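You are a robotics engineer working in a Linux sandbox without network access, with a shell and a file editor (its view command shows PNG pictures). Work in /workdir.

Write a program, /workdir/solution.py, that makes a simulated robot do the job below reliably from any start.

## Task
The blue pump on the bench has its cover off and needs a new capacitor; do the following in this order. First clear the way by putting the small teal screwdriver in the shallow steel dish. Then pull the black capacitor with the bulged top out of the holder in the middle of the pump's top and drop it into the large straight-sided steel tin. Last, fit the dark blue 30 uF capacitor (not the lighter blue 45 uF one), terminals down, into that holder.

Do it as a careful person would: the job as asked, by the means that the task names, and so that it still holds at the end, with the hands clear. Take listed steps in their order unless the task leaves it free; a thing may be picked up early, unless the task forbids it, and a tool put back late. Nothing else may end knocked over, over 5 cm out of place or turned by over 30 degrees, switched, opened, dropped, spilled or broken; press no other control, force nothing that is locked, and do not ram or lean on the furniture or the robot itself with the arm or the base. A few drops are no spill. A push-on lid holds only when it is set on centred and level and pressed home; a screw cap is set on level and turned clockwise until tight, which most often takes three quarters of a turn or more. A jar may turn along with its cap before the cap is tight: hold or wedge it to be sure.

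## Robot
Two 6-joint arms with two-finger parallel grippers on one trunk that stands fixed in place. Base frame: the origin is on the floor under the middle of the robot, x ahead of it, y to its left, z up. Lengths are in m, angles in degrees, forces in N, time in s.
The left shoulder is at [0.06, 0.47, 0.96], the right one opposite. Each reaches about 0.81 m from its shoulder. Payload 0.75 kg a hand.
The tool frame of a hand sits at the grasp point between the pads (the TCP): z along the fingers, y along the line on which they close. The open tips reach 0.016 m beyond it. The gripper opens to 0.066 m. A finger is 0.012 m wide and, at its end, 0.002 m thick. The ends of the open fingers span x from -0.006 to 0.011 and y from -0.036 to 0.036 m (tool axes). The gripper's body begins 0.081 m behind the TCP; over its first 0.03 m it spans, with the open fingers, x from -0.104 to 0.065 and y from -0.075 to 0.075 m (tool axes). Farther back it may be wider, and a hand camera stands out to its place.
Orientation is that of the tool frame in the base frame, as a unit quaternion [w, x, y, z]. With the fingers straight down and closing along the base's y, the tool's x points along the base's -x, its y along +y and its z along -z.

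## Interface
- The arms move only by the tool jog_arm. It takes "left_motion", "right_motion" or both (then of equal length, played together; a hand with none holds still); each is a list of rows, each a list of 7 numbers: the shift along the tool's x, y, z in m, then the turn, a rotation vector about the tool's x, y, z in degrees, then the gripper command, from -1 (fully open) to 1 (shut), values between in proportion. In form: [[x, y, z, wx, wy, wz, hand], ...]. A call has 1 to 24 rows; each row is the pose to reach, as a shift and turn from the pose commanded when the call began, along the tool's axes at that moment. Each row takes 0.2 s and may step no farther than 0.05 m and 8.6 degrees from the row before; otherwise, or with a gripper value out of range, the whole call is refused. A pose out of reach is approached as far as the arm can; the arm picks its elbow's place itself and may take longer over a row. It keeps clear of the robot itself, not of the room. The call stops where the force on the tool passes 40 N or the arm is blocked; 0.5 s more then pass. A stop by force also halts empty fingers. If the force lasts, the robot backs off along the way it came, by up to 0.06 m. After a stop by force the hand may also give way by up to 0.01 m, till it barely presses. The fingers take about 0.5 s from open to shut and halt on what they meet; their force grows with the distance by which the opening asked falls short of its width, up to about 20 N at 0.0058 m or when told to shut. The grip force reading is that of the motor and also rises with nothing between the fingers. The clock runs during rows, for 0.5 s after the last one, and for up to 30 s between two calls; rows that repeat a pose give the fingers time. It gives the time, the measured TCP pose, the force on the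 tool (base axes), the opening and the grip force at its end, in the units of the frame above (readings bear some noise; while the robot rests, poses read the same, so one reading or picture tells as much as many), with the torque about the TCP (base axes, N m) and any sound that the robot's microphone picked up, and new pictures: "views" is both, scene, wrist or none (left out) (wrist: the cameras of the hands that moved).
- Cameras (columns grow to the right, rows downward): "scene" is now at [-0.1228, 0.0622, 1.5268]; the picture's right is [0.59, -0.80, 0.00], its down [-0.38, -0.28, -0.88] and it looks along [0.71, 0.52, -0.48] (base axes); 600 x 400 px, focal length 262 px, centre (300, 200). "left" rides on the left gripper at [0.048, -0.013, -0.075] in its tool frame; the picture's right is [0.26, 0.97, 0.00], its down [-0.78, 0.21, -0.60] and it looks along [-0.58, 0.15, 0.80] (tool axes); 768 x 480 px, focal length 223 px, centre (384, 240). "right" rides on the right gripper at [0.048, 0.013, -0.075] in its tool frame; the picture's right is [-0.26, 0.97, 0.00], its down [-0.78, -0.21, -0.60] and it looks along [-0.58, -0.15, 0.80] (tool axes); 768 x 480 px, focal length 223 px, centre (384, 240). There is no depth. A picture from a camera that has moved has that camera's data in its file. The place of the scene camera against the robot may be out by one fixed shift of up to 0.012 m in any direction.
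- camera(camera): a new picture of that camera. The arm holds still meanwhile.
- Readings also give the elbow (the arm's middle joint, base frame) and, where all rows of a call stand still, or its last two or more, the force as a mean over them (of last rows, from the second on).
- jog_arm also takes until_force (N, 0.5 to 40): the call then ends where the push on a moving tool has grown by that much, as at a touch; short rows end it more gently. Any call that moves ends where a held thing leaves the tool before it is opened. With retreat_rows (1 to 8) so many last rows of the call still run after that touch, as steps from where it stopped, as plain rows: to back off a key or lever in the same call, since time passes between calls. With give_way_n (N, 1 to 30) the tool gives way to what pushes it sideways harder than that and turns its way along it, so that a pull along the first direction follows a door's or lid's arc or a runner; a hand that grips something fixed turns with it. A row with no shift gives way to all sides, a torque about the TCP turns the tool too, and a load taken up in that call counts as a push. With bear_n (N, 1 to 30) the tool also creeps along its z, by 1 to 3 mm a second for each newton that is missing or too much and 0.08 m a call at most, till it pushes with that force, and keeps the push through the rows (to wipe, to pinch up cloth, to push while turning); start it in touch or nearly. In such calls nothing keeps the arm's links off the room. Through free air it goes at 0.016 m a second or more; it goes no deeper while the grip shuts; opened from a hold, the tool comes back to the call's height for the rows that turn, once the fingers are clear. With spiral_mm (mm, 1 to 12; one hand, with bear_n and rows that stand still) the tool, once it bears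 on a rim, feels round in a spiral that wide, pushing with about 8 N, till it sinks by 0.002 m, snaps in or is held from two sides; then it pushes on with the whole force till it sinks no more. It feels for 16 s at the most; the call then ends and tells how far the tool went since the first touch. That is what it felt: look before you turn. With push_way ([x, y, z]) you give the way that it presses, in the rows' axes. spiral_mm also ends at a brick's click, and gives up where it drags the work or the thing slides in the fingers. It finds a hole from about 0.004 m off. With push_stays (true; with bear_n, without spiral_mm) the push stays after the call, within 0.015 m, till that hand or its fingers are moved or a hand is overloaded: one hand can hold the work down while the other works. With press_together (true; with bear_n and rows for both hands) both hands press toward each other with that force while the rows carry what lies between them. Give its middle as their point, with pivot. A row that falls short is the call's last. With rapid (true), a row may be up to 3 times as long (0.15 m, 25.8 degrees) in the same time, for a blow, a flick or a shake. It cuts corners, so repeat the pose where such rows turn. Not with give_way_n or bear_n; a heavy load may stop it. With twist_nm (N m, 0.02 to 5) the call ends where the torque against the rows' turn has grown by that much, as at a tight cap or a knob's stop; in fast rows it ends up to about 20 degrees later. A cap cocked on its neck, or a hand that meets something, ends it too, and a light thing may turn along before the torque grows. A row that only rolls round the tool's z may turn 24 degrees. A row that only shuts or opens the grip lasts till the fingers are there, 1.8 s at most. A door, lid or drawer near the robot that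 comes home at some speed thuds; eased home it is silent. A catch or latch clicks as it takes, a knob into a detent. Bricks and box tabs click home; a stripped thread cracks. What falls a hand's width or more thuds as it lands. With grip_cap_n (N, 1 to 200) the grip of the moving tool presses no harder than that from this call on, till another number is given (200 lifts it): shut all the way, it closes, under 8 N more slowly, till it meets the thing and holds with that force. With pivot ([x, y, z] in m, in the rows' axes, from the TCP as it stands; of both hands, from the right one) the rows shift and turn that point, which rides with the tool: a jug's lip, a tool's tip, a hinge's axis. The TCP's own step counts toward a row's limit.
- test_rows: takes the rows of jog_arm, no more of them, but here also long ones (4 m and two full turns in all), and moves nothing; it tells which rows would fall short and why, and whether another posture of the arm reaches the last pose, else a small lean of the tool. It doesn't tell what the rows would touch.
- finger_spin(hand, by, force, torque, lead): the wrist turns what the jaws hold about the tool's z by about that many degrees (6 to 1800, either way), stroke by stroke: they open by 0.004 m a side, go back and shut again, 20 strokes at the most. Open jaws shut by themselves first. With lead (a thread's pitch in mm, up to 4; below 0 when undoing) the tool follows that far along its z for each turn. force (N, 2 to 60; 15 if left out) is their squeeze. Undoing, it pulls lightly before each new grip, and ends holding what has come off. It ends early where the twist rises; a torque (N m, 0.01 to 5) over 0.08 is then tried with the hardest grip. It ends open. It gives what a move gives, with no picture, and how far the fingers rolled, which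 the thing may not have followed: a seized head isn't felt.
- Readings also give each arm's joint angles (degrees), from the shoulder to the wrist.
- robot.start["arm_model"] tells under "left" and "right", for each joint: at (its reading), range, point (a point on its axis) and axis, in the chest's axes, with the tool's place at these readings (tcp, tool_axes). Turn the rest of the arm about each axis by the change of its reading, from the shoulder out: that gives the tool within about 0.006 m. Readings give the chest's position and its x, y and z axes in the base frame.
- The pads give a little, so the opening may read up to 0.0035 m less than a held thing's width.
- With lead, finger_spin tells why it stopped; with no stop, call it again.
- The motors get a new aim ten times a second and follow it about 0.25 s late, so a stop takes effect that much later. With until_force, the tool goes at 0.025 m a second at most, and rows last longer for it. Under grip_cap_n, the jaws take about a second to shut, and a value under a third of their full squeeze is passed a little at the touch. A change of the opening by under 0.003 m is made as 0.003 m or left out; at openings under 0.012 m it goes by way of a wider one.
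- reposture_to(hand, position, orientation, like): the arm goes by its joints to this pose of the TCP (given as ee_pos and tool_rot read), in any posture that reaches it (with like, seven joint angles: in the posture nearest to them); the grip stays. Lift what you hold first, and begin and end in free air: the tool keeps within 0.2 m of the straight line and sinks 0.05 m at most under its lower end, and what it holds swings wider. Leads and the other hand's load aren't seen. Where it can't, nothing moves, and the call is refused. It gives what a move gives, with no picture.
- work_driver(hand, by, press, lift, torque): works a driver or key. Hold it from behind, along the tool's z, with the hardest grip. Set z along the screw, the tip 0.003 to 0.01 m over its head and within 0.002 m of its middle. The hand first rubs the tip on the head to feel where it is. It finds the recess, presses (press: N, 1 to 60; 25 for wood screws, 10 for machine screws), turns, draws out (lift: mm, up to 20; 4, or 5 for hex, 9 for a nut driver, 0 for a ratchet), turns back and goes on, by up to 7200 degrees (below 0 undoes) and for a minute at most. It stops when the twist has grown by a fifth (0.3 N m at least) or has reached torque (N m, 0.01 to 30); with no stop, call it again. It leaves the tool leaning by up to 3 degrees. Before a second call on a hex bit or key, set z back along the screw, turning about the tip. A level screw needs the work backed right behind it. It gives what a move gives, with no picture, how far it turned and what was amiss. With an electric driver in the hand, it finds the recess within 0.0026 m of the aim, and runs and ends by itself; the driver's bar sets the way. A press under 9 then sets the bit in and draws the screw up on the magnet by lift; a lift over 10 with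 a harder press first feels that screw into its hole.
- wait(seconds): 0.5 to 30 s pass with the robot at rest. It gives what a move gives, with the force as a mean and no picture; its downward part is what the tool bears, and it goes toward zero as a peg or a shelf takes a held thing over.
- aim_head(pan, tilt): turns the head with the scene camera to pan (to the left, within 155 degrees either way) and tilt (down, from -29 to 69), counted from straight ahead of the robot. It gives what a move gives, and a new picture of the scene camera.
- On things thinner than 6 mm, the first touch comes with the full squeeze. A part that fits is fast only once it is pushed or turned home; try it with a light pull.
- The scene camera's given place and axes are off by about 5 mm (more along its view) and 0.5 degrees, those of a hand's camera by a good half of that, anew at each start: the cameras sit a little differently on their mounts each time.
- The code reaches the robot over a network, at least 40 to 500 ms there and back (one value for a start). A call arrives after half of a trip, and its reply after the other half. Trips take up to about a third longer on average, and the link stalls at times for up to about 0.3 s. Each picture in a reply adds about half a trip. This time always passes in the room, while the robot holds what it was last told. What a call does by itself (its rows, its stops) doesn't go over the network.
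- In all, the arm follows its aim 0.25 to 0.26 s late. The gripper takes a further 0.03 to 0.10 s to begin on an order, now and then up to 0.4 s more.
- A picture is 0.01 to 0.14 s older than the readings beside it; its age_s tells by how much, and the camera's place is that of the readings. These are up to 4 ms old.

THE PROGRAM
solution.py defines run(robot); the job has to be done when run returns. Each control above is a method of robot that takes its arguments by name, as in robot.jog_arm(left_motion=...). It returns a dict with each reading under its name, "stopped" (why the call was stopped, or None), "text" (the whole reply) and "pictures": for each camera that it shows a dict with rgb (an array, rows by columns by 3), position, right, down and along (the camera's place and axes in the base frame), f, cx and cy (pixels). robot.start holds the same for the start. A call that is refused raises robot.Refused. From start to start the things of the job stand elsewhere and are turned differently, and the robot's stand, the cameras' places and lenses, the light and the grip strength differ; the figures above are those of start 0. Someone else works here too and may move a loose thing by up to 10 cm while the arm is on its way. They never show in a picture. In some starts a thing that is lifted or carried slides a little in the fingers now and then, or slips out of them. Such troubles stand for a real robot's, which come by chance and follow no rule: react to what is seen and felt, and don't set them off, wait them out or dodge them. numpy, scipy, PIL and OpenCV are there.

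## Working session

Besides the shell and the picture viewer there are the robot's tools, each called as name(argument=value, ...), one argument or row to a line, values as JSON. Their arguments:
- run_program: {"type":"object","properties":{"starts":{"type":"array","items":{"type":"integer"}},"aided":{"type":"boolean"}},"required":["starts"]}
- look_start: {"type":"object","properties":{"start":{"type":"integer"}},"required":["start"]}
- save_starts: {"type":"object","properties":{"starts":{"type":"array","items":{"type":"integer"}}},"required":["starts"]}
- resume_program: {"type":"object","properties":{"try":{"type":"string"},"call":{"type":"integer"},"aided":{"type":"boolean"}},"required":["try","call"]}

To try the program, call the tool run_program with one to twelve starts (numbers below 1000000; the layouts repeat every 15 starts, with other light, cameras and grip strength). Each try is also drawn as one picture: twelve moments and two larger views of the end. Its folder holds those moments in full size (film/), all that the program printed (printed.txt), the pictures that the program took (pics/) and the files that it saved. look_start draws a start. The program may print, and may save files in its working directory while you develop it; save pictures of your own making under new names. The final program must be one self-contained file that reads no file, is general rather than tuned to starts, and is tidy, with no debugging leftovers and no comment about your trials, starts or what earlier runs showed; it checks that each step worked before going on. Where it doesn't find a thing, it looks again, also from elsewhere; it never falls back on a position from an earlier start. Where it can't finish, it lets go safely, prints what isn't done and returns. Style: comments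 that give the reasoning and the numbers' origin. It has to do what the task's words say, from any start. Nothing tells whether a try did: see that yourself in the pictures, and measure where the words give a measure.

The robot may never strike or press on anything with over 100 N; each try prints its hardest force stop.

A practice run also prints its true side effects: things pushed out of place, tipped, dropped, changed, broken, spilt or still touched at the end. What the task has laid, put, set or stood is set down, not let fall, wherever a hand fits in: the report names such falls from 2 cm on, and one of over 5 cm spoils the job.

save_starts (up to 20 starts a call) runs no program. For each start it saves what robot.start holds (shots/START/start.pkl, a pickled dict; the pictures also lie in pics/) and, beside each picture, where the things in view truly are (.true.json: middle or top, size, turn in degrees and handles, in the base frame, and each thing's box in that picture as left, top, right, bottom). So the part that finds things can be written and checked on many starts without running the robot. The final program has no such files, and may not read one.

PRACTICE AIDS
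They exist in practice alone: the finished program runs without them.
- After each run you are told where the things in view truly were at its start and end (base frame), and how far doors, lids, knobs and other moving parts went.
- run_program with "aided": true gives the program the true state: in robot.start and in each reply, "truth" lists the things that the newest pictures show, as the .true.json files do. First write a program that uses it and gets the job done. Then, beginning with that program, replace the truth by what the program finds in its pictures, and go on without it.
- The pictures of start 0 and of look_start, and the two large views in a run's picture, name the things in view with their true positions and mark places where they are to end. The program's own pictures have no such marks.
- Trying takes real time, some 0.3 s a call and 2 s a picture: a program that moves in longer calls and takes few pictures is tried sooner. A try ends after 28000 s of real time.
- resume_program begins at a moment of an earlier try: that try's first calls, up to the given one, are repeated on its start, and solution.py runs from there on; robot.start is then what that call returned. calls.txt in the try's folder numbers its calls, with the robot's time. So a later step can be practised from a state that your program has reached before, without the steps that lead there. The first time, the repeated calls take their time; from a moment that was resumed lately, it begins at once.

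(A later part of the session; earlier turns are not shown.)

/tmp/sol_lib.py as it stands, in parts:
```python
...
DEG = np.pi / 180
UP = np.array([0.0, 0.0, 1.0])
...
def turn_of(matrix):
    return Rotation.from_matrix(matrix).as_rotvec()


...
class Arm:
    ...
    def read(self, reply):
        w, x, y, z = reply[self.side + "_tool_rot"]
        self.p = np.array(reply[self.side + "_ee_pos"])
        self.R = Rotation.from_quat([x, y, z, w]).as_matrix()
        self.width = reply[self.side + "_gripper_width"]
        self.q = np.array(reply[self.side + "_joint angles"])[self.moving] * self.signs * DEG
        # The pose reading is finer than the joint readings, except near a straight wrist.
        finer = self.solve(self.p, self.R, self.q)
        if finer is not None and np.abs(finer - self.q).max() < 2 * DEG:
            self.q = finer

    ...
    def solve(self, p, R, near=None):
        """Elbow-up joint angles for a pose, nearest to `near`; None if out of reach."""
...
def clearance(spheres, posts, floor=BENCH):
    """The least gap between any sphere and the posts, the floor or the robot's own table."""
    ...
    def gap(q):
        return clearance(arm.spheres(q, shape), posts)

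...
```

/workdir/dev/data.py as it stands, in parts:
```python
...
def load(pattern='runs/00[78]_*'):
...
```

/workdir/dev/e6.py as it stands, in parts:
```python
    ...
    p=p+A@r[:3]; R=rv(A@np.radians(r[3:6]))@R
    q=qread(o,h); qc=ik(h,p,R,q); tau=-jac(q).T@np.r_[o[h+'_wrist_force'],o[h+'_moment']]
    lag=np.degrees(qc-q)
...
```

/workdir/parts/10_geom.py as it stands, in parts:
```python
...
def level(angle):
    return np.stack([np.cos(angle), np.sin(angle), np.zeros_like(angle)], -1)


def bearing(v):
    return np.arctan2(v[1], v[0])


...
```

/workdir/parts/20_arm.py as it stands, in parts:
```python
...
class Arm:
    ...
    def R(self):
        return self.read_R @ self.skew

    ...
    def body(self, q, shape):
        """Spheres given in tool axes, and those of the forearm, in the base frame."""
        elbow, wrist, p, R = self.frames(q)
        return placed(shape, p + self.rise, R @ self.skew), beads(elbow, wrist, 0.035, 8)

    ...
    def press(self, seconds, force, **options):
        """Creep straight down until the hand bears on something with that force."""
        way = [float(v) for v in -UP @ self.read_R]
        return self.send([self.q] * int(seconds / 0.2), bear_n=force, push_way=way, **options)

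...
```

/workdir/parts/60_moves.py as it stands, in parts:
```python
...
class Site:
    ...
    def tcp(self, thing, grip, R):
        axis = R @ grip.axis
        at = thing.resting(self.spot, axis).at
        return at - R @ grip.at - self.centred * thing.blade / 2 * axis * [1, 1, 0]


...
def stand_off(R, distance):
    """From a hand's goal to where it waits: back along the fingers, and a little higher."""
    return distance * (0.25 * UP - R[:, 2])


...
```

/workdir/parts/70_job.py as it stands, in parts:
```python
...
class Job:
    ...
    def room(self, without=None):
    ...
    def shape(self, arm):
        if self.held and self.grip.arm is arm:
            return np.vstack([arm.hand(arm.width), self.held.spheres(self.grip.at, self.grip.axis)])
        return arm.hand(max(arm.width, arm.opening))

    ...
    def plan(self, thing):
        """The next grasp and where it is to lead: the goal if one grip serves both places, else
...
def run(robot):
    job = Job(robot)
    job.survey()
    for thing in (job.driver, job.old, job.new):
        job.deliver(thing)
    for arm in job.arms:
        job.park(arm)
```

```bash
cd /workdir && cat parts/70_job.py dev/tail.py dev/rec.py dev/mk.sh; cat runs/009_start5/trace.txt; ls runs/009_start5 runs/009_start5/pics
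```

```text
# ---------------------------------------------------------------- the job

FAR, NEAR = 0.10, 0.045


@dataclass(eq=False)
class Vessel:
    name: str
    rings: tuple
    radius: float
    top: float
    floor: float
    at: np.ndarray = None


class Job:
    def __init__(self, robot):
        self.robot = robot
        self.arms = [Arm(robot, "left"), Arm(robot, "right")]
        self.driver = Thing("screwdriver", 0.0068, 0.0245, teal, "teal", 0.06, blade=0.040)
        self.old = Thing("bulged capacitor", 0.0205, 0.045, black, "dark", 0.25)
        self.new = Thing("30 uF capacitor", 0.020, 0.0425, navy, "navy", 0.08)
        self.dish = Vessel("dish", DISH_RINGS, DISH_R, DISH_TOP, DISH_FLOOR)
        self.tin = Vessel("tin", TIN_RINGS, TIN_R, TIN_TOP, TIN_FLOOR)
        self.deck = self.yaw = None
        self.held = self.grip = None
        self.head = robot.start["pictures"]["scene"]

    # -- what is where

    def room(self, without=None):
        posts, sites = pump_posts(self.deck, self.yaw or 0.0), [self.deck]
        for vessel in (self.dish, self.tin):
            if vessel.at is not None:
                posts += [post(vessel.at, vessel.radius, vessel.top, hollow=True),
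                          post(vessel.at, vessel.radius, vessel.floor - 0.004)]
                sites.append(vessel.at)
        for thing in (self.driver, self.old, self.new):
            if thing.pose and thing is not self.held and thing is not without:
                posts += [post(s, s[3], s[2] + s[3]) for s in thing.spheres(thing.pose.at, thing.pose.axis)]
                sites.append(thing.pose.at)
        return Room(posts, sites)

    def shape(self, arm):
        if self.held and self.grip.arm is arm:
            return np.vstack([arm.hand(arm.width), self.held.spheres(self.grip.at, self.grip.axis)])
        return arm.hand(max(arm.width, arm.opening))

    def head_view(self, target):
        way = target - self.head["position"]
        tilt = np.arctan2(-way[2], np.hypot(*way[:2]))
        reply = self.robot.aim_head(pan=float(np.clip(bearing(way) / DEG, -150, 150)), tilt=float(min(tilt / DEG, 68)))
        blockers = []
        for arm in self.arms:
            arm.read(reply)
            blockers += [*arm.body(arm.q, self.shape(arm)), beads(arm.shoulder, arm.frames(arm.q)[0], 0.04, 8)]
        return View(reply["pictures"]["scene"], np.vstack(blockers))

    def hand_view(self, arm):
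        fingers = arm.fingers(arm.width, 9) + [0, 0, 0, 0.003]
        picture = self.robot.camera(camera=arm.side)["pictures"][arm.side]
        return View(picture, placed(fingers, arm.p, arm.R), arm)

    def learn(self, arm, view, pose, height, axis=None):
        """A thing that is known to be upright and at a known height tells how the hand is off.
        Returns its place as seen with that correction."""
        rotation = np.eye(3) if axis is None else tilt_to(UP, axis)
        at = arm.p + rotation @ (pose.at - arm.p)
        arm.skew = arm.read_R.T @ rotation @ arm.R
        arm.rise = arm.rise + (height - at[2]) * UP
        view.ride(arm.p, arm.R)
        return at_height(at, height)

    def see_deck(self, arm, view, half=0.04):
        rough = find_rings(view, DECK_RINGS, self.deck, half, LIFTS)
        if self.in_holder(self.old):
            view.hide(beads(rough.at + 0.01 * UP, rough.at + 0.027 * UP, 0.022, 3))
        deck = snap_rings(view, DECK_RINGS, rough, 2 * DEG)
        self.note("deck", rough.fit, deck.fit, deck.at, deck.axis)
        if rough.fit < 0.2 or deck.fit < 0.4:
            raise Trouble("the pump's top is not seen")
        shift = self.learn(arm, view, deck, DECK, deck.axis) - self.deck
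        for thing in (self.driver, self.old, self.new):
            if thing.pose and self.on_pump(thing):
                thing.pose.at = thing.pose.at + shift
        self.deck = self.deck + shift

    def on_pump(self, thing):
        return thing is not self.held and thing.pose is not None and thing.pose.at[2] > 1.0

    def in_holder(self, thing):
        return self.on_pump(thing) and thing.pose.axis[2] > 0.9 and apart(thing.pose.at, self.deck) < 0.01

    def see_vessel(self, arm, view, vessel):
        other = self.tin if vessel is self.dish else self.dish
        rough = find_rings(view, vessel.rings, vessel.at, 0.13, LIFTS, lambda at: apart(at, other.at) > 0.1)
        fine = snap_rings(view, vessel.rings, rough, 0.5 * DEG)
        self.note(vessel.name, rough.fit, fine.fit, fine.at)
        if rough.fit < 0.25 or fine.fit < 0.45:
            raise Trouble(f"the {vessel.name} is not seen")
        vessel.at = self.learn(arm, view, fine, vessel.top)

    def see_thing(self, arm, thing, half):
        view = self.hand_view(arm)
        if self.on_pump(thing):
            self.see_deck(arm, view)
            if self.in_holder(thing):
                return
        spot = at_height(thing.pose.at, self.level_at(thing.pose.at))
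        poses = find_thing(view, thing, spot, half)[:3]
        if not thing.blade:
            poses = sorted((snap_thing(view, thing, pose, 2 * DEG) for pose in poses), key=lambda pose: -pose.fit)
        self.note(thing.name, [(p.fit, p.at, p.axis) for p in poses])
        if not poses or poses[0].fit < 0.5:
            raise Trouble(f"the {thing.name} is not seen")
        pose = poses[0]
        if thing.blade:
            thing.pose = Pose(pose.at, blade_way(view, thing, pose))
        elif pose.axis[2] > 0.7:
            thing.pose = Pose(self.learn(arm, view, pose, spot[2] + thing.half, pose.axis), UP)
        else:
            thing.pose = Pose(self.learn(arm, view, pose, spot[2] + thing.radius), unit(pose.axis * [1, 1, 0]))

    def level_at(self, at):
        if at[2] > 1.0:
            return DECK
        return next((v.floor for v in (self.dish, self.tin) if apart(at, v.at) < v.radius), BENCH)

    def see_load(self, view):
        thing, arm = self.held, self.grip.arm
        pose = Pose(arm.p + arm.R @ self.grip.at, arm.R @ self.grip.axis)
        if not thing.blade:
            pose = snap_thing(view, thing, pose, 3 * DEG)
            self.note("load", pose.fit, (pose.at - arm.p) @ arm.R, pose.axis @ arm.R)
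            if pose.fit > 0.5 and thing is self.new:
                self.grip = Grip(arm, (pose.at - arm.p) @ arm.R, pose.axis @ arm.R)
        view.hide(thing.spheres(pose.at, pose.axis) + [0, 0, 0, 0.003])

    def note(self, *a):
        pass

    def survey(self):
        start = View(self.head)
        self.deck = find_pump(start, np.array([0.5, 0, 0]), 1.1).at
        view = self.head_view(self.deck - 0.25 * UP)
        self.survey_bench(view)
        arm = min(self.arms, key=lambda arm: apart(arm.shoulder, self.deck))
        self.old.pose = self.old.resting(self.deck - HOLDER_DEPTH * UP, UP)
        for turn_by in (0.25, -0.25, 0.5):
            self.overlook(arm, self.deck, turn_by)
            view = self.hand_view(arm)
            self.see_deck(arm, view, 0.12)
            self.yaw = pump_yaw(view, Pose(self.deck, UP))
            poses = find_thing(view, self.driver, self.deck, 0.09)
            if self.yaw is not None and poses and poses[0].fit > 0.5:
                self.driver.pose = Pose(poses[0].at, blade_way(view, self.driver, poses[0]))
                return
        raise Trouble("the screwdriver is not seen on the pump")

    def survey_bench(self, view):
        def reachable(at):
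            return np.minimum(*(apart(at, arm.shoulder) for arm in self.arms)) < 0.8

        for vessel in (self.dish, self.tin):
            pose = find_rings(view, vessel.rings, at_height(self.deck, vessel.top), 0.6, (-0.01, 0, 0.01), reachable)
            self.note("survey", vessel.name, pose.fit, pose.at)
            vessel.at = at_height(pose.at, vessel.top)
        poses = [p for p in find_thing(view, self.new, at_height(self.deck, BENCH), 0.7) if reachable(p.at)]
        self.note("survey", [(p.fit, p.at, p.axis) for p in poses])
        self.new.pose = next(p for p in poses if p.axis[2] > 0.5)

    # -- getting about

    def travel(self, arm, q):
        if q is None:
            raise Trouble("a pose is out of reach")
        for other in self.arms:
            if other is not arm:
                self.park(other)
        arm.follow(route(arm, q, self.room(), self.shape(arm)))

    def park(self, arm):
        if np.abs(arm.q - arm.home)[:3].max() > 6 * DEG:
            arm.follow(route(arm, np.r_[arm.home[:3], 0, 70 * DEG, arm.q[5]], self.room(), self.shape(arm)))

    def overlook(self, arm, target, turn_by):
        for pitch in np.arange(42, 15, -4) * DEG:
            R = aim(bearing(target - arm.shoulder) + turn_by, pitch)
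            q = arm.solve(target - 0.10 * R[:, 2] + 0.08 * UP, R)
            if q is not None and arm.strain(q) < 0.6:
                break
        self.travel(arm, q)

    # -- planning

    def site_of(self, thing, pose):
        spot = at_height(pose.at, 2 * pose.at[2] - thing.resting(pose.at, pose.axis).at[2])
        if pose.axis[2] > 0.7:
            return Site(spot, upright(), HOLDER_DEPTH + 0.012 if pose.at[2] > 1.0 else 0.03)
        twists = np.arange(-40, 41, 5) if thing.blade else (0,)
        return Site(spot, lying([bearing(pose.axis)], twists), 0.02)

    def goal_of(self, thing):
        if thing is self.driver:
            return Site(at_height(self.dish.at, DISH_FLOOR), lying(YAWS, tilts=(-20, -10, 0, 10, 20)), centred=True)
        if thing is self.old:
            ways = [(yaw, lean * DEG, abs(lean) / 60) for yaw in YAWS for lean in (0, -15, 15, -45, 45, -90, 90, 180)]
            return Site(at_height(self.tin.at, TIN_FLOOR), ways, drops=(0.015, 0.03, 0.05, 0.10))
        return Site(self.deck - HOLDER_DEPTH * UP, upright(), HOLDER_DEPTH + 0.012)

    def opening(self, thing):
        return 2 * thing.radius + 0.021

    def plan(self, thing):
        """The next grasp and where it is to lead: the goal if one grip serves both places, else
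        a free spot on the bench from which one does."""
        known = {}
        free, full = self.room(without=thing), self.room()

        def move(grip, site, taking):
            if (grip, site, taking) not in known:
                near = grip.arm.q if self.held or site is source else None
                known[grip, site, taking] = best_move(thing, grip, site, full if site is source else free,
                                                      self.opening(thing) - 0.01 * (not taking), near)
            return known[grip, site, taking]

        def leg(grips, start, end):
            best = np.inf, None, None
            for grip in grips:
                take = Move(0.0, grip) if start is None else move(grip, start, True)
                if take.cost < best[0]:
                    put = move(grip, end, False)
                    best = min(best, (take.cost + put.cost, take, put), key=lambda option: option[0])
            return best

        grips = [grip for arm in self.arms for grip in grips_for(thing, arm)]
        source, first = (None, [self.grip]) if self.held else (self.site_of(thing, thing.pose), grips)
        goal = self.goal_of(thing)
        cost, take, put = leg(first, source, goal)
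        if cost > RELAY:
            for spot in self.free_spots():
                for axis in level(np.arange(12) * 30 * DEG) if thing.blade else [UP]:
                    site = self.site_of(thing, thing.resting(spot, axis))
                    rest = Site(spot, lying([bearing(axis)], tilts=(-20, -10, 0, 10, 20)) if thing.blade else upright())
                    there = leg(first, source, rest)
                    if there[0] + RELAY < cost:
                        onward = there[0] + leg(grips, site, goal)[0] + RELAY
                        if onward < cost:
                            cost, take, put = onward, there[1], there[2]
        if np.isinf(cost):
            raise Trouble(f"no way is found to move the {thing.name}")
        self.note("plan", cost, take.cost, put.cost, take.grip.arm.side, take.grip.pitch / DEG, put.site is goal, put.site.spot, put.drop)
        return take, put, put.site is goal

    def free_spots(self):
        middle = at_height((self.deck + self.dish.at) / 2, BENCH)
        grid = level_grid(middle, 0.2, 0.04).reshape(-1, 3)
        room = self.room()
        room.floor = 0.0
        ahead = level(self.yaw)
        return [at for at in grid if room.gap(np.r_[at + 0.02 * UP, 0.06][None]) > 0 and apart(at, self.dish.at) > 0.1
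                and apart(at, self.tin.at) > 0.1 and (self.dish.at - at) @ ahead < 0.04 and (at - self.deck) @ ahead < 0]

    # -- taking and putting

    def fetch(self, thing):
        looked = None
        for _ in range(4):
            take = self.plan(thing)[0]
            arm, grip, R = take.grip.arm, take.grip, take.R
            if arm is looked:
                break
            arm.opening = self.opening(thing)
            self.travel(arm, arm.solve(thing.pose.at - R @ grip.at + stand_off(R, FAR), R))
            self.see_thing(arm, thing, 0.14)
            looked = arm
        self.travel(arm, arm.solve(thing.pose.at - R @ grip.at + stand_off(R, NEAR), R))
        for distance in (NEAR, 0.012):
            before = thing.pose
            arm.settle(thing.pose.at - R @ grip.at + stand_off(R, distance), R, 0.003)
            before = Pose(thing.pose.at, thing.pose.axis)
            self.see_thing(arm, thing, 0.05)
            if apart(thing.pose.at, before.at) > 0.015 or thing.pose.axis @ before.axis < 0.9:
                raise Trouble(f"the {thing.name} has moved")
        arm.settle(thing.pose.at - R @ grip.at, R)
        arm.grip(0.0)
        if abs(arm.width + 0.0015 - 2 * thing.radius) > 0.004:
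            arm.grip(self.opening(thing))
            raise Trouble(f"the fingers missed the {thing.name}")
        self.held, self.grip = thing, grip
        arm.slide(arm.p + take.site.lift * UP)

    def carry(self, thing):
        arm = self.grip.arm
        self.see_load(self.hand_view(arm))
        vessel = self.dish if thing is self.driver else self.tin if thing is self.old else None
        _, put, last = self.plan(thing)
        if last:
            R = put.R
            self.travel(arm, arm.solve(put.site.tcp(thing, self.grip, R) + (put.drop + put.site.lift) * UP + stand_off(R, 0.07), R))
            view = self.hand_view(arm)
            self.see_load(view)
            if vessel:
                self.see_vessel(arm, view, vessel)
            else:
                self.see_deck(arm, view)
            _, put, last = self.plan(thing)
        R = put.R
        self.travel(arm, arm.solve(put.site.tcp(thing, self.grip, R) + (put.drop + put.site.lift) * UP, R))
        if not last:
            arm.settle(put.site.tcp(thing, self.grip, R) + 0.02 * UP, R, 0.003)
            arm.press(3, 2)
        elif vessel:
            view = self.hand_view(arm)
            self.see_load(view)
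            self.see_vessel(arm, view, vessel)
            p = self.goal_of(thing).tcp(thing, self.grip, R) + put.drop * UP
            arm.settle(p + 0.01 * UP * (vessel is self.dish), R, 0.003)
            if vessel is self.dish:
                arm.press(2, 2)
        else:
            self.insert(arm, R)
        thing.pose = Pose(arm.p + arm.R @ self.grip.at, arm.R @ self.grip.axis)
        self.hand_view(arm)
        arm.grip(self.opening(thing) - 0.008)
        self.held = self.grip = None
        arm.slide(arm.p + stand_off(arm.R, NEAR) + 0.01 * UP)
        self.hand_view(arm)
        if not last:
            thing.pose = thing.resting(at_height(thing.pose.at, BENCH), UP if not thing.blade else unit(thing.pose.axis * [1, 1, 0]))
        return last

    def insert(self, arm, R):
        yaw = bearing(R[:, 2])
        for height in (0.012, 0.006, 0.006):
            view = self.hand_view(arm)
            self.see_load(view)
            self.see_deck(arm, view)
            R = aim(yaw, self.grip.pitch) @ self.grip.roll
            p = self.goal_of(self.new).tcp(self.new, self.grip, R) + (HOLDER_DEPTH + height) * UP
            self.note("insert", arm.p - p)
            arm.settle(p, R, 0.001)
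        self.hand_view(arm)
        arm.press(4.8, 3)

    def deliver(self, thing):
        for _ in range(3):
            self.fetch(thing)
            if self.carry(thing):
                return


LIFTS = np.arange(-0.03, 0.031, 0.0075)
RELAY = 2.5


def run(robot):
    job = Job(robot)
    job.survey()
    for thing in (job.driver, job.old, job.new):
        job.deliver(thing)
    for arm in job.arms:
        job.park(arm)


import sys, time
sys.path.insert(0,'/workdir')
from dev.rec import Rec
np.set_printoptions(precision=4,suppress=True,linewidth=220)
_run=run
def run(robot):
    robot=Rec(robot); f=open('trace.txt','w')
    def note(self,*a): print(len(robot.log)-1,*['%.2f'%x if isinstance(x,float) else x for x in a],file=f,flush=True)
    Job.note=note
    try: _run(robot)
    finally: robot.save(); print('cpu %.0f'%time.process_time(),file=f,flush=True)
import pickle,time
class Rec:
    """Development wrapper: records every call and reply."""
    def __init__(s,robot):
        s._r=robot; s.start=robot.start; s.Refused=robot.Refused; s.log=[('start',{},robot.start)]; s.notes=[]
    def __getattr__(s,n):
        f=getattr(s._r,n)
        def g(**kw):
            o=f(**kw); s.log.append((n,kw,o)); return o
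        return g
    def note(s,*a): s.notes.append((len(s.log)-1,)+a)
    def save(s):
        pickle.dump(s.log,open('r_log.pkl','wb')); pickle.dump(s.notes,open('r_notes.pkl','wb'))
cd /workdir; cat parts/*.py dev/tail.py > solution.py; python3 -m pyflakes solution.py 2>/dev/null; python3 -c "import solution"
1 survey dish 0.62 [0.3541 0.615  0.812 ]
1 survey tin 0.32 [0.5161 0.5037 0.88  ]
1 survey [(np.float64(0.8947368421052632), array([0.5294, 0.6886, 0.8   ]), array([0.766 , 0.6428, 0.    ])), (np.float64(0.7456140350877193), array([0.5046, 0.6664, 0.8225]), array([0., 0., 1.]))]
4 deck 0.57 0.7489376 [0.3249 0.8328 1.0742] [-0.0031  0.0325  0.9995]
4 plan 2.24 1.96 0.28 left 148.00 True [0.3541 0.615  0.792 ] 0.00
9 deck 0.65 0.83528984 [0.3287 0.8369 1.1039] [-0.0313 -0.0031  0.9995]
9 screwdriver [(np.float64(0.7858455882352942), array([0.342 , 0.7857, 1.0998]), array([0.7071, 0.7071, 0.    ])), (np.float64(0.2608695652173913), array([0.4336, 0.7796, 1.0998]), array([0.7071, 0.7071, 0.    ]))]
9 plan 2.12 1.83 0.29 left 152.00 True [0.3541 0.615  0.792 ] 0.00
12 deck 0.60 0.8695652 [0.3236 0.8377 1.0929] [-0.0077  0.0099  0.9999]
12 screwdriver [(np.float64(0.8905499199145755), array([0.3393, 0.7863, 1.0998]), array([0.7071, 0.7071, 0.    ]))]
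14 deck 0.45 0.84949774 [0.3224 0.839  1.0933] [-0.0049  0.0056  1.    ]
14 screwdriver [(np.float64(0.8795562599049128), array([0.3391, 0.7872, 1.0998]), array([0.7071, 0.7071, 0.    ]))]
22 plan 0.54 0.00 0.54 left 152.00 True [0.3541 0.615  0.792 ] 0.00
cpu 8
runs/009_start5:
calls.txt
film
film.png
pics
printed.txt
r_log.pkl
r_notes.pkl
solution.py
trace.txt

runs/009_start5/pics:
000_left.json
000_left.png
000_right.json
000_right.png
000_scene.json
000_scene.png
001_scene.json
001_scene.png
005_left.json
005_left.png
012_left.json
012_left.png
016_left.json
016_left.png
018_left.json
018_left.png
028_left.json
028_left.png
```

```bash
cd /workdir && cat runs/009_start5/calls.txt | cut -c1-200; cat runs/009_start5/printed.txt | tail -30; cat dev/showlog.py dev/lib.py dev/mont.py; python3 dev/showlog.py runs/009_start5 | cut -c1-260
```

```text
1 2.0 s aim_head
2 7.3 s jog_arm
3 8.7 s jog_arm
4 8.9 s camera
5 15.9 s jog_arm
6 20.2 s jog_arm
7 24.6 s jog_arm
8 26.0 s jog_arm
9 26.2 s camera
10 29.4 s jog_arm
11 30.3 s jog_arm
12 30.6 s camera
13 32.7 s jog_arm
14 33.0 s camera
15 34.8 s jog_arm
16 35.7 s jog_arm
17 36.7 s jog_arm
18 37.6 s jog_arm
19 38.6 s jog_arm
20 40.4 s jog_arm
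21 41.6 s jog_arm
22 41.8 s camera
Traceback (most recent call last):
  File "solution.py", line 1186, in run
    try: _run(robot)
         ~~~~^^^^^^^
  File "solution.py", line 1172, in run
    job.deliver(thing)
    ~~~~~~~~~~~^^^^^^^
  File "solution.py", line 1160, in deliver
    if self.carry(thing):
       ~~~~~~~~~~^^^^^^^
  File "solution.py", line 1111, in carry
    self.travel(arm, arm.solve(put.site.tcp(thing, self.grip, R) + (put.drop + put.site.lift) * UP + stand_off(R, 0.07), R))
    ~~~~~~~~~~~^^^^^^^^^^^^^^^^^^^^^^^^^^^^^^^^^^^^^^^^^^^^^^^^^^^^^^^^^^^^^^^^^^^^^^^^^^^^^^^^^^^^^^^^^^^^^^^^^^^^^^^^^^^^^
  File "solution.py", line 991, in travel
    arm.follow(route(arm, q, self.room(), self.shape(arm)))
               ~~~~~^^^^^^^^^^^^^^^^^^^^^^^^^^^^^^^^^^^^^^
  File "solution.py", line 334, in route
    raise Trouble("there is no free way for the arm")
<run_path>.Trouble: there is no free way for the arm
import pickle,sys
log=pickle.load(open(sys.argv[1]+'/r_log.pkl','rb'))
for i,(n,kw,o) in enumerate(log):
    ex=[l for l in o['text'].split('\n') if not l.startswith(('left_','right_','chest','head','t:')) and 'joints allow' not in l]
    if ex or o['stopped']: print(i,n,o.get('t'),o['stopped'],ex)
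import glob,sys,types
sys.path.insert(0,'/workdir')
src=''.join(open(f).read() for f in sorted(glob.glob('/workdir/parts/*.py')))
open('/tmp/sol_lib.py','w').write(src)
sys.path.insert(0,'/tmp')
from sol_lib import *
from dev.data import *
from dev.mont import mont
np.set_printoptions(precision=2,suppress=True,linewidth=200)
class Fake:
    def __init__(s,start): s.start=start
def hand_view(d,opening=.066,grow=.002):
    a=Arm(Fake(d['start']),d['side']); sh=a.hand_shape(opening)[14:]
    sh=a.hand_shape(opening); sh=sh[sh[:,2]>-.07]
    return View(d['pic'],np.c_[d['p']+sh[:,:3]@d['R'].T,sh[:,3]+grow])
def draw(v,pts,col=(0,255,0),img=None,s=1):
    img=cv2.resize(np.clip(v.rgb,0,255).astype(np.uint8),None,fx=s,fy=s,interpolation=cv2.INTER_CUBIC) if img is None else img
    for x,y in v.project(np.reshape(pts,(-1,3)))*s:
        if abs(x)<1e4 and abs(y)<1e4: cv2.circle(img,(int(x),int(y)),1,col,-1)
    return img
import sys,cv2,numpy as np
def mont(files,out,cols=2,crop=None,scale=1.):
    ims=[]
    for f in files:
        a=cv2.imread(f) if isinstance(f,str) else f[...,::-1].copy()
        if crop: a=a[crop[1]:crop[3],crop[0]:crop[2]]
        a=cv2.resize(a,None,fx=scale,fy=scale,interpolation=cv2.INTER_CUBIC if scale>1 else cv2.INTER_AREA)
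        if isinstance(f,str): cv2.putText(a,f.split('/')[-1][:-4],(4,14),0,.5,(0,255,0),1)
        ims.append(a)
    H=max(i.shape[0] for i in ims);W=max(i.shape[1] for i in ims)
    ims=[cv2.copyMakeBorder(i,0,H-i.shape[0],0,W-i.shape[1],0) for i in ims]
    while len(ims)%cols: ims.append(ims[0]*0)
    cv2.imwrite(out,np.vstack([np.hstack(ims[i:i+cols]) for i in range(0,len(ims),cols)]))
if __name__=='__main__':
    import argparse
    p=argparse.ArgumentParser();p.add_argument('f',nargs='+');p.add_argument('-o',default='/workdir/pics/m.png');p.add_argument('-c',type=int,default=2);p.add_argument('-r',type=int,nargs=4);p.add_argument('-s',type=float,default=1)
    a=p.parse_args();mont(a.f,a.o,a.c,a.r,a.s)
4 camera None None ['taken']
9 camera None None ['taken']
12 camera None None ['taken']
14 camera None None ['taken']
22 camera None None ['taken']
```

View /workdir/runs/009_start5/film.png

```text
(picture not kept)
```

```bash
cd /workdir && cat > dev/replay.py <<'EOF'
"""Replays a recorded try against the current parts (calls must come in the same order)."""
import pickle,sys
from dev.lib import *
import sol_lib
class End(BaseException): pass
class Replay:
    class Refused(Exception): pass
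    def __init__(s,run,upto=None):
        s.log=pickle.load(open(run+'/r_log.pkl','rb')); s.start=s.log[0][2]; s.i=0; s.upto=upto or len(s.log)-1
    def __getattr__(s,n):
        def g(**kw):
            if n=='test_rows': return {}
            if s.i>=s.upto: raise End('end of log at %s'%n)
            s.i+=1
            if s.log[s.i][0]!=n: raise End('call %d: %s, recorded %s'%(s.i,n,s.log[s.i][0]))
            return s.log[s.i][2]
        return g
def replay(run,upto=None,quiet=False):
    r=Replay(run,upto); jobs=[]
    np.set_printoptions(precision=4,suppress=True,linewidth=220)
    init=Job.__init__
    def ini(self,*a): init(self,*a); jobs.append(self)
    Job.__init__=ini
    Job.note=lambda self,*a: quiet or print(r.i,*['%.2f'%x if isinstance(x,float) else x for x in a])
    try: sol_lib.run(r)
    except (End,Trouble) as e: print('ended',repr(e))
    Job.__init__=init
    return jobs[0],r
def readings(run,side,first=0,last=10**6):
    log=pickle.load(open(run+'/r_log.pkl','rb'))
    for i,(n,kw,o) in enumerate(log):
        if first<=i<=last and side+'_motion' in kw:
            rows=kw[side+'_motion']
            print(i,'%.1f'%o['t'],len(rows),np.round(np.array(rows[-1][:3])*1000,1),np.round(rows[-1][3:],1),'p',np.round(o[side+'_ee_pos'],4),'F',o[side+'_wrist_force'],'w',o[side+'_gripper_width'],o['stopped'] or '',{k:v for k,v in kw.items() if 'motion' not in k and k!='push_way'} or '')
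EOF
python3 - <<'EOF'
from dev.replay import *
job,r=replay('runs/009_start5',quiet=True)
readings('runs/009_start5','left')
arm=job.arms[0]; room=job.room(); sh=job.shape(arm)
print(arm.p,arm.rise,turn_of(arm.skew)/DEG,arm.q/DEG)
print(room.clearance(arm,arm.q,sh))
h,f=arm.body(arm.q,sh)
g=[room.gap(s[None]) for s in h]; k=np.argsort(g)[:8]; print(k,np.array(g)[k],len(h))
for up in (0,.01,.02,.05,.12):
    q=arm.solve(arm.p+up*UP,arm.R); print(up,None if q is None else room.clearance(arm,q,sh))
EOF
python3 dev/mont.py runs/009_start5/pics/0{12,16,18,28}_left.png -o pics/m.png -c 2
```

```text
ended Trouble('there is no free way for the arm')
2 7.3 18 [-133.7    2.5  -70. ] [-42.8  22.3  95.1  -1. ] p [0.2805 0.7257 1.2183] F [4.9, 4.7, 5.6] w 0.066  
3 8.7 3 [  7.4  29.1 -17.3] [-5.3  7.1 15.9 -1. ] p [0.3047 0.7135 1.2419] F [8.6, 6.2, 10.6] w 0.066  
5 15.9 18 [-9.  -7.  29.1] [   8.1   -8.5 -106.7   -0. ] p [0.3032 0.7266 1.2201] F [-2.9, -4.5, -5.1] w 0.035  
6 20.2 18 [11.2  2.7 12.2] [   7.5    5.3 -107.8   -0. ] p [0.2975 0.7381 1.2095] F [-5.1, -8.1, -12.8] w 0.035  
7 24.6 18 [-9.7  6.4  8.9] [  -5.2    7.5 -106.2   -0. ] p [0.2926 0.7514 1.2038] F [-4.7, -8.1, -11.6] w 0.035  
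8 26.0 3 [ 0.2 -1.   1.2] [ -1.3  -0.2 -17.7  -0. ] p [0.2934 0.7524 1.2027] F [-5.0, -9.6, -11.7] w 0.035  
10 29.4 2 [ 0.8  0.2 60.7] [-0.6 -2.5 -0.4 -0. ] p [0.3185 0.7711 1.1571] F [-0.7, 1.2, 6.3] w 0.035  
11 30.3 1 [-3.1  1.9  2.4] [-0.4 -0.9  0.6 -0. ] p [0.3193 0.7697 1.1533] F [0.1, -0.5, 3.2] w 0.035  
13 32.7 4 [-3.4 -3.  37.9] [-0.7  0.5 -0.6 -0. ] p [0.3291 0.7788 1.1177] F [-0.4, 1.2, 6.6] w 0.035  
15 34.8 2 [-0.9 -1.7 14.5] [-0.4  0.  -0.1 -0. ] p [0.3343 0.7824 1.1073] F [0.9, 1.0, 12.6] w 0.035  
16 35.7 1 [-1.6 -1.3  2.4] [ 0.1 -0.  -0.3 -0. ] p [0.3349 0.7833 1.1071] F [2.5, 2.6, 18.4] w 0.0347  
17 36.7 1 [-3.9 -1.   1.7] [ 0.2 -1.2 -0.4 -0. ] p [0.3348 0.7833 1.1072] F [3.4, 1.7, 11.6] w 0.0347  
18 37.6 1 [-2.4 -0.8  1.8] [ 0.2 -0.8 -0.3 -0. ] p [0.3347 0.7832 1.1073] F [7.4, 4.3, 15.1] w 0.0347  
19 38.6 1 [-2.3 -0.9  2. ] [ 0.2 -0.8 -0.3 -0. ] p [0.3343 0.783  1.1074] F [3.5, 0.2, 11.3] w 0.035  
20 40.4 4 [0. 0. 0.] [0. 0. 0. 1.] p [0.3328 0.7823 1.1073] F [4.1, 3.9, 18.2] w 0.0126  
21 41.6 2 [ 12.3   0.2 -20.6] [0.3 0.5 0.2 1. ] p [0.3292 0.7831 1.11  ] F [-6.8, -11.5, -8.5] w 0.0126  
[0.3292 0.7831 1.1142] [0.     0.     0.0042] [ 2.4431 -0.0694  1.7477] [  54.0319   -4.777    89.6412  -10.336    72.0249 -161.9523]
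0.004350605198211761
[51  7 52 53 54 55  1 19] [0.0044 0.0044 0.0048 0.0053 0.0057 0.0062 0.0064 0.0064] 62
0 0.004350605198211761
0.01 0.011537266920498387
0.02 0.014546345640906247
0.05 0.024843674412789993
0.12 0.08316259551938995
```

View /workdir/pics/m.png

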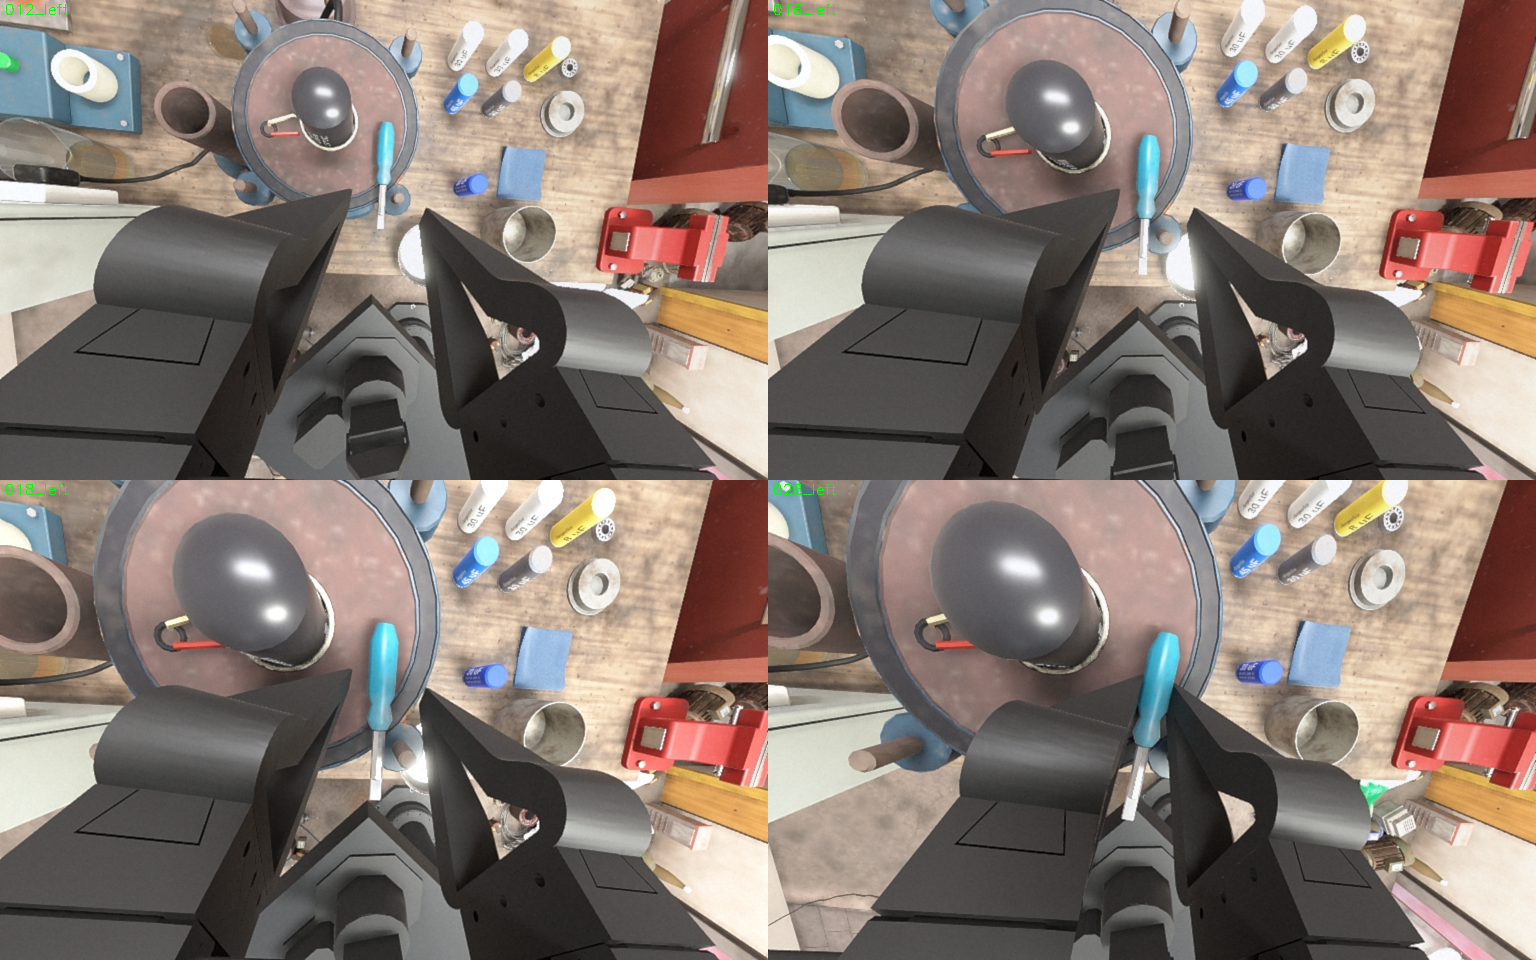

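```bash
cd /workdir && python3 - <<'EOF'
from dev.replay import *
job,r=replay('runs/009_start5',quiet=True)
arm=job.arms[0]; room=job.room(); sh=job.shape(arm); thing=job.driver
_,put,last=job.plan(thing); R=put.R
print(bearing(R[:,2])/DEG,np.arcsin(-R[2,2])/DEG)
for d in (0,0.03,0.07):
  p=put.site.tcp(thing,job.grip,R)+(put.drop+put.site.lift)*UP+stand_off(R,d)
  q=arm.solve(p,R); print(p,q/DEG,room.clearance(arm,q,sh))
  h,f=arm.body(q,sh); a=np.vstack([h,f])
  g=[room.gap(s[None]) for s in a]; k=np.argsort(g)[:4]; print(k,np.array(g)[k],len(h),a[k[0]])
for up in (0, 0.05, 0.12, 0.22, 0.32):
  for way in (up * UP, up * UP - 0.06 * R[:, 2], up * UP - 0.13 * level(q[0])):
    qq=arm.solve(p+way,R); print(up,way,None if qq is None else (qq/DEG,room.clearance(arm,qq,sh)))
EOF
```

```text
ended Trouble('there is no free way for the arm')
-112.50000000000004 62.00000000000001
[0.3491 0.6029 0.8376] [ 33.0323  23.5887 108.5669 -13.9652  73.3866 -28.5544] 0.015103528137785482
[50 61 51 49] [0.0151 0.0287 0.0311 0.0321] 62 [0.3984 0.7219 0.905  0.032 ]
[0.3545 0.6159 0.8716] [ 34.1488  21.294  104.1943 -13.0956  80.0724 -29.2873] 0.022861683830462623
[50 48 49 45] [0.0229 0.0326 0.0338 0.0351] 62 [0.4038 0.7349 0.939  0.032 ]
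[0.3617 0.6333 0.9169] [ 35.5411  19.4591  97.0685 -12.2996  89.0762 -30.0942] 0.014696559306213247
[50 45 49 48] [0.0147 0.0175 0.0235 0.0251] 62 [0.411  0.7522 0.9843 0.032 ]
0 [0. 0. 0.] (array([ 35.5411,  19.4591,  97.0685, -12.2996,  89.0762, -30.0942]), np.float64(0.014696559306213247))
0 [0.0108 0.026  0.053 ] (array([ 37.4439,  20.1542,  85.1326, -11.6666, 100.4406, -30.6873]), np.float64(-0.006460140348857363))
0 [-0.1058 -0.0756  0.    ] (array([ 35.5411,  -1.9459, 127.1541, -12.4681,  80.5968, -28.2267]), np.float64(0.03151777183007455))
0.05 [0.   0.   0.05] (array([ 35.5411,  15.8773,  92.2323, -12.4   ,  97.3   , -31.8959]), np.float64(0.014696559306213178))
0.05 [0.0108 0.026  0.103 ] (array([ 37.4439,  18.2711,  78.2751, -12.1411, 108.9941, -32.5497]), np.float64(-0.0062200107533514))
0.05 [-0.1058 -0.0756  0.05  ] (array([ 35.5411,  -7.0506, 121.9266, -12.2988,  90.6899, -30.446 ]), np.float64(0.031517771830074565))
0.12 [0.   0.   0.12] (array([ 35.5411,  13.092 ,  82.5937, -13.0526, 109.4212, -34.7037]), np.float64(0.016053022067814643))
0.12 [0.0108 0.026  0.173 ] None
0.12 [-0.1058 -0.0756  0.12  ] (array([ 35.5411, -11.2435, 112.2046, -12.6964, 104.2783, -33.476 ]), np.float64(0.03290284305507066))
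0.22 [0.   0.   0.22] None
0.22 [0.0108 0.026  0.273 ] None
0.22 [-0.1058 -0.0756  0.22  ] None
0.32 [0.   0.   0.32] None
0.32 [0.0108 0.026  0.373 ] None
0.32 [-0.1058 -0.0756  0.32  ] None
```

```bash
cd /workdir && ls shots/0 shots/0/pics; python3 - <<'EOF'
import json,glob,numpy as np
np.set_printoptions(precision=2,suppress=True,linewidth=220)
T=json.load(open(glob.glob('shots/0/pics/*scene.true.json')[0])); print(T if len(str(T))<2500 else str(T)[:2500])
EOF
cat dev/data.py; sed -n 1,200p dev/t11.py | head -40
```

```text
shots/0:
pics
start.pkl

shots/0/pics:
000_left.json
000_left.png
000_left.true.json
000_right.json
000_right.png
000_right.true.json
000_scene.json
000_scene.png
000_scene.true.json
{'time_s': 0.0, 'things': [{'name': 'small screwdriver', 'centre': [0.321, 0.775, 1.1], 'size': [0.089, 0.014, 0.014], 'yaw': -135.0, 'tilt': 9, 'foot_top_z': [1.092, 1.108], 'box': [207, 193, 213, 206]}, {'name': 'nut dish', 'centre': [0.375, 0.585, 0.801], 'size': [0.15, 0.146, 0.042], 'yaw': -53.0, 'tilt': 0, 'foot_top_z': [0.78, 0.822], 'box': [245, 262, 287, 296]}, {'name': 'bulged capacitor', 'centre': [0.318, 0.841, 1.094], 'size': [0.041, 0.041, 0.09], 'yaw': 175.0, 'tilt': 0, 'foot_top_z': [1.049, 1.139], 'box': [189, 184, 204, 199]}, {'name': 'scrap tin', 'centre': [0.53, 0.479, 0.825], 'size': [0.12, 0.12, 0.09], 'yaw': -46.0, 'tilt': 0, 'foot_top_z': [0.78, 0.87], 'box': [299, 245, 330, 284]}, {'name': 'new dark blue thirty microfarad capacitor', 'centre': [0.532, 0.788, 0.822], 'size': [0.04, 0.04, 0.085], 'yaw': -93.0, 'tilt': 0, 'foot_top_z': [0.78, 0.865], 'box': [252, 226, 262, 246]}, {'name': 'blue submersible pump', 'centre': [0.292, 0.87, 0.947], 'size': [0.258, 0.184, 0.335], 'yaw': 135.0, 'tilt': 0, 'foot_top_z': [0.78, 1.115], 'box': [181, 182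, 233, 279]}, {'name': 'blue pump cord', 'centre': [0.226, 1.003, 0.897], 'corners': [[0.011, 1.072, 0.91], [0.385, 0.908, 1.063], [0.405, 0.95, 1.026], [0.012, 1.072, 0.92]], 'top_z': 1.063, 'box': [109, 255, 152, 270]}, {'name': 'blue pump plug', 'centre': [0.005, 1.065, 0.95], 'size': [0.036, 0.04, 0.04], 'yaw': 135.0, 'tilt': 90, 'foot_top_z': [0.93, 0.97]}]}
import pickle,glob,os,numpy as np
def load(pattern='runs/00[78]_*'):
    out=[]
    for d in sorted(glob.glob('/workdir/'+pattern)):
        if not os.path.exists(d+'/r_log.pkl'): continue
        log=pickle.load(open(d+'/r_log.pkl','rb')); notes=pickle.load(open(d+'/r_notes.pkl','rb'))
        T={}; at={}
        for i,(n,kw,o) in enumerate(log):
            T=dict(T); T.update({t['name']:t for t in o.get('truth',[])}); at[i]=T
        T0=[n[2] for n in notes if n[1]=='truth'][0]
        for n in notes:
            if n[1]=='pic':
                i,_,tag,side,p,R,q=n
                out.append(dict(run=os.path.basename(d),tag=tag,side=side,pic=log[i][2]['pictures'][side],T={**T0,**at[i]},p=p,R=R,q=q,start=log[0][2]))
    return out
CAP='new dark blue thirty microfarad capacitor'
from lib import *
import json
D=load(); o=[];o2=[]
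new=Thing('new',.02,.041,navy); drv=Thing('drv',.0063,.0245,teal)
for d in D:
      if d['side']!='scene' and d['tag'] in ('far','near','driver','hover'):
        v=hand_view(d,grow=.004); L=np.arange(-.03,.031,.0075); R=DECK_RINGS
        P=at_height(d['T']['bulged capacitor']['centre'],DECK); s=snap_rings(v,R,find_rings(v,R,P,.04,L),3*DEG)
        y=pump_yaw(v,s); y0=(d['T']['bulged capacitor']['yaw']-130)*DEG
        o.append(None if y is None else round(((y-y0)/DEG+180)%360-180))
        b=find_thing(v,drv,s.at,.1); o2.append('%.2f %s'%(b.fit,np.round(about_z(y0).T@(b.at-s.at)*1e3)[:2]))
print(o);print(o2);o=[]
for k in range(15):
    st=pickle.load(open(f'/workdir/shots/{k}/start.pkl','rb')); pic=st['pictures']['scene']
    T={t['name']:t for t in json.load(open(f'/workdir/shots/{k}/pics/000_scene.true.json'))['things']}
    v=View(pic); P=at_height(T[CAP]['centre'],BENCH); b=find_thing(v,new,P,1.); 
    v.hide([[*b.at,.05]]); c=find_thing(v,new,P,1.)
    o.append('%d: %.2f %s %d /%.2f %s'%(k,b.fit,np.round((b.at-P)[:2]*1e3),b.axis[2],c.fit,np.round((c.at-P)[:2]*1e3)))
print(o);o=[]
for d in D:
    if d['tag'] in('survey','capfar','capnear'):
        v=hand_view(d,grow=.004) if d['side']!='scene' else View(d['pic']); P=at_height(d['T'][CAP]['centre'],BENCH); b=find_thing(v,new,P,.3); 
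        v.hide([[*b.at,.05]]); c=find_thing(v,new,P,.3)
        o.append('%s: %.2f %s %d /%.2f'%(d['side'][0],b.fit,np.round((b.at-P)[:2]*1e3),b.axis[2],c.fit))
print(o)
```

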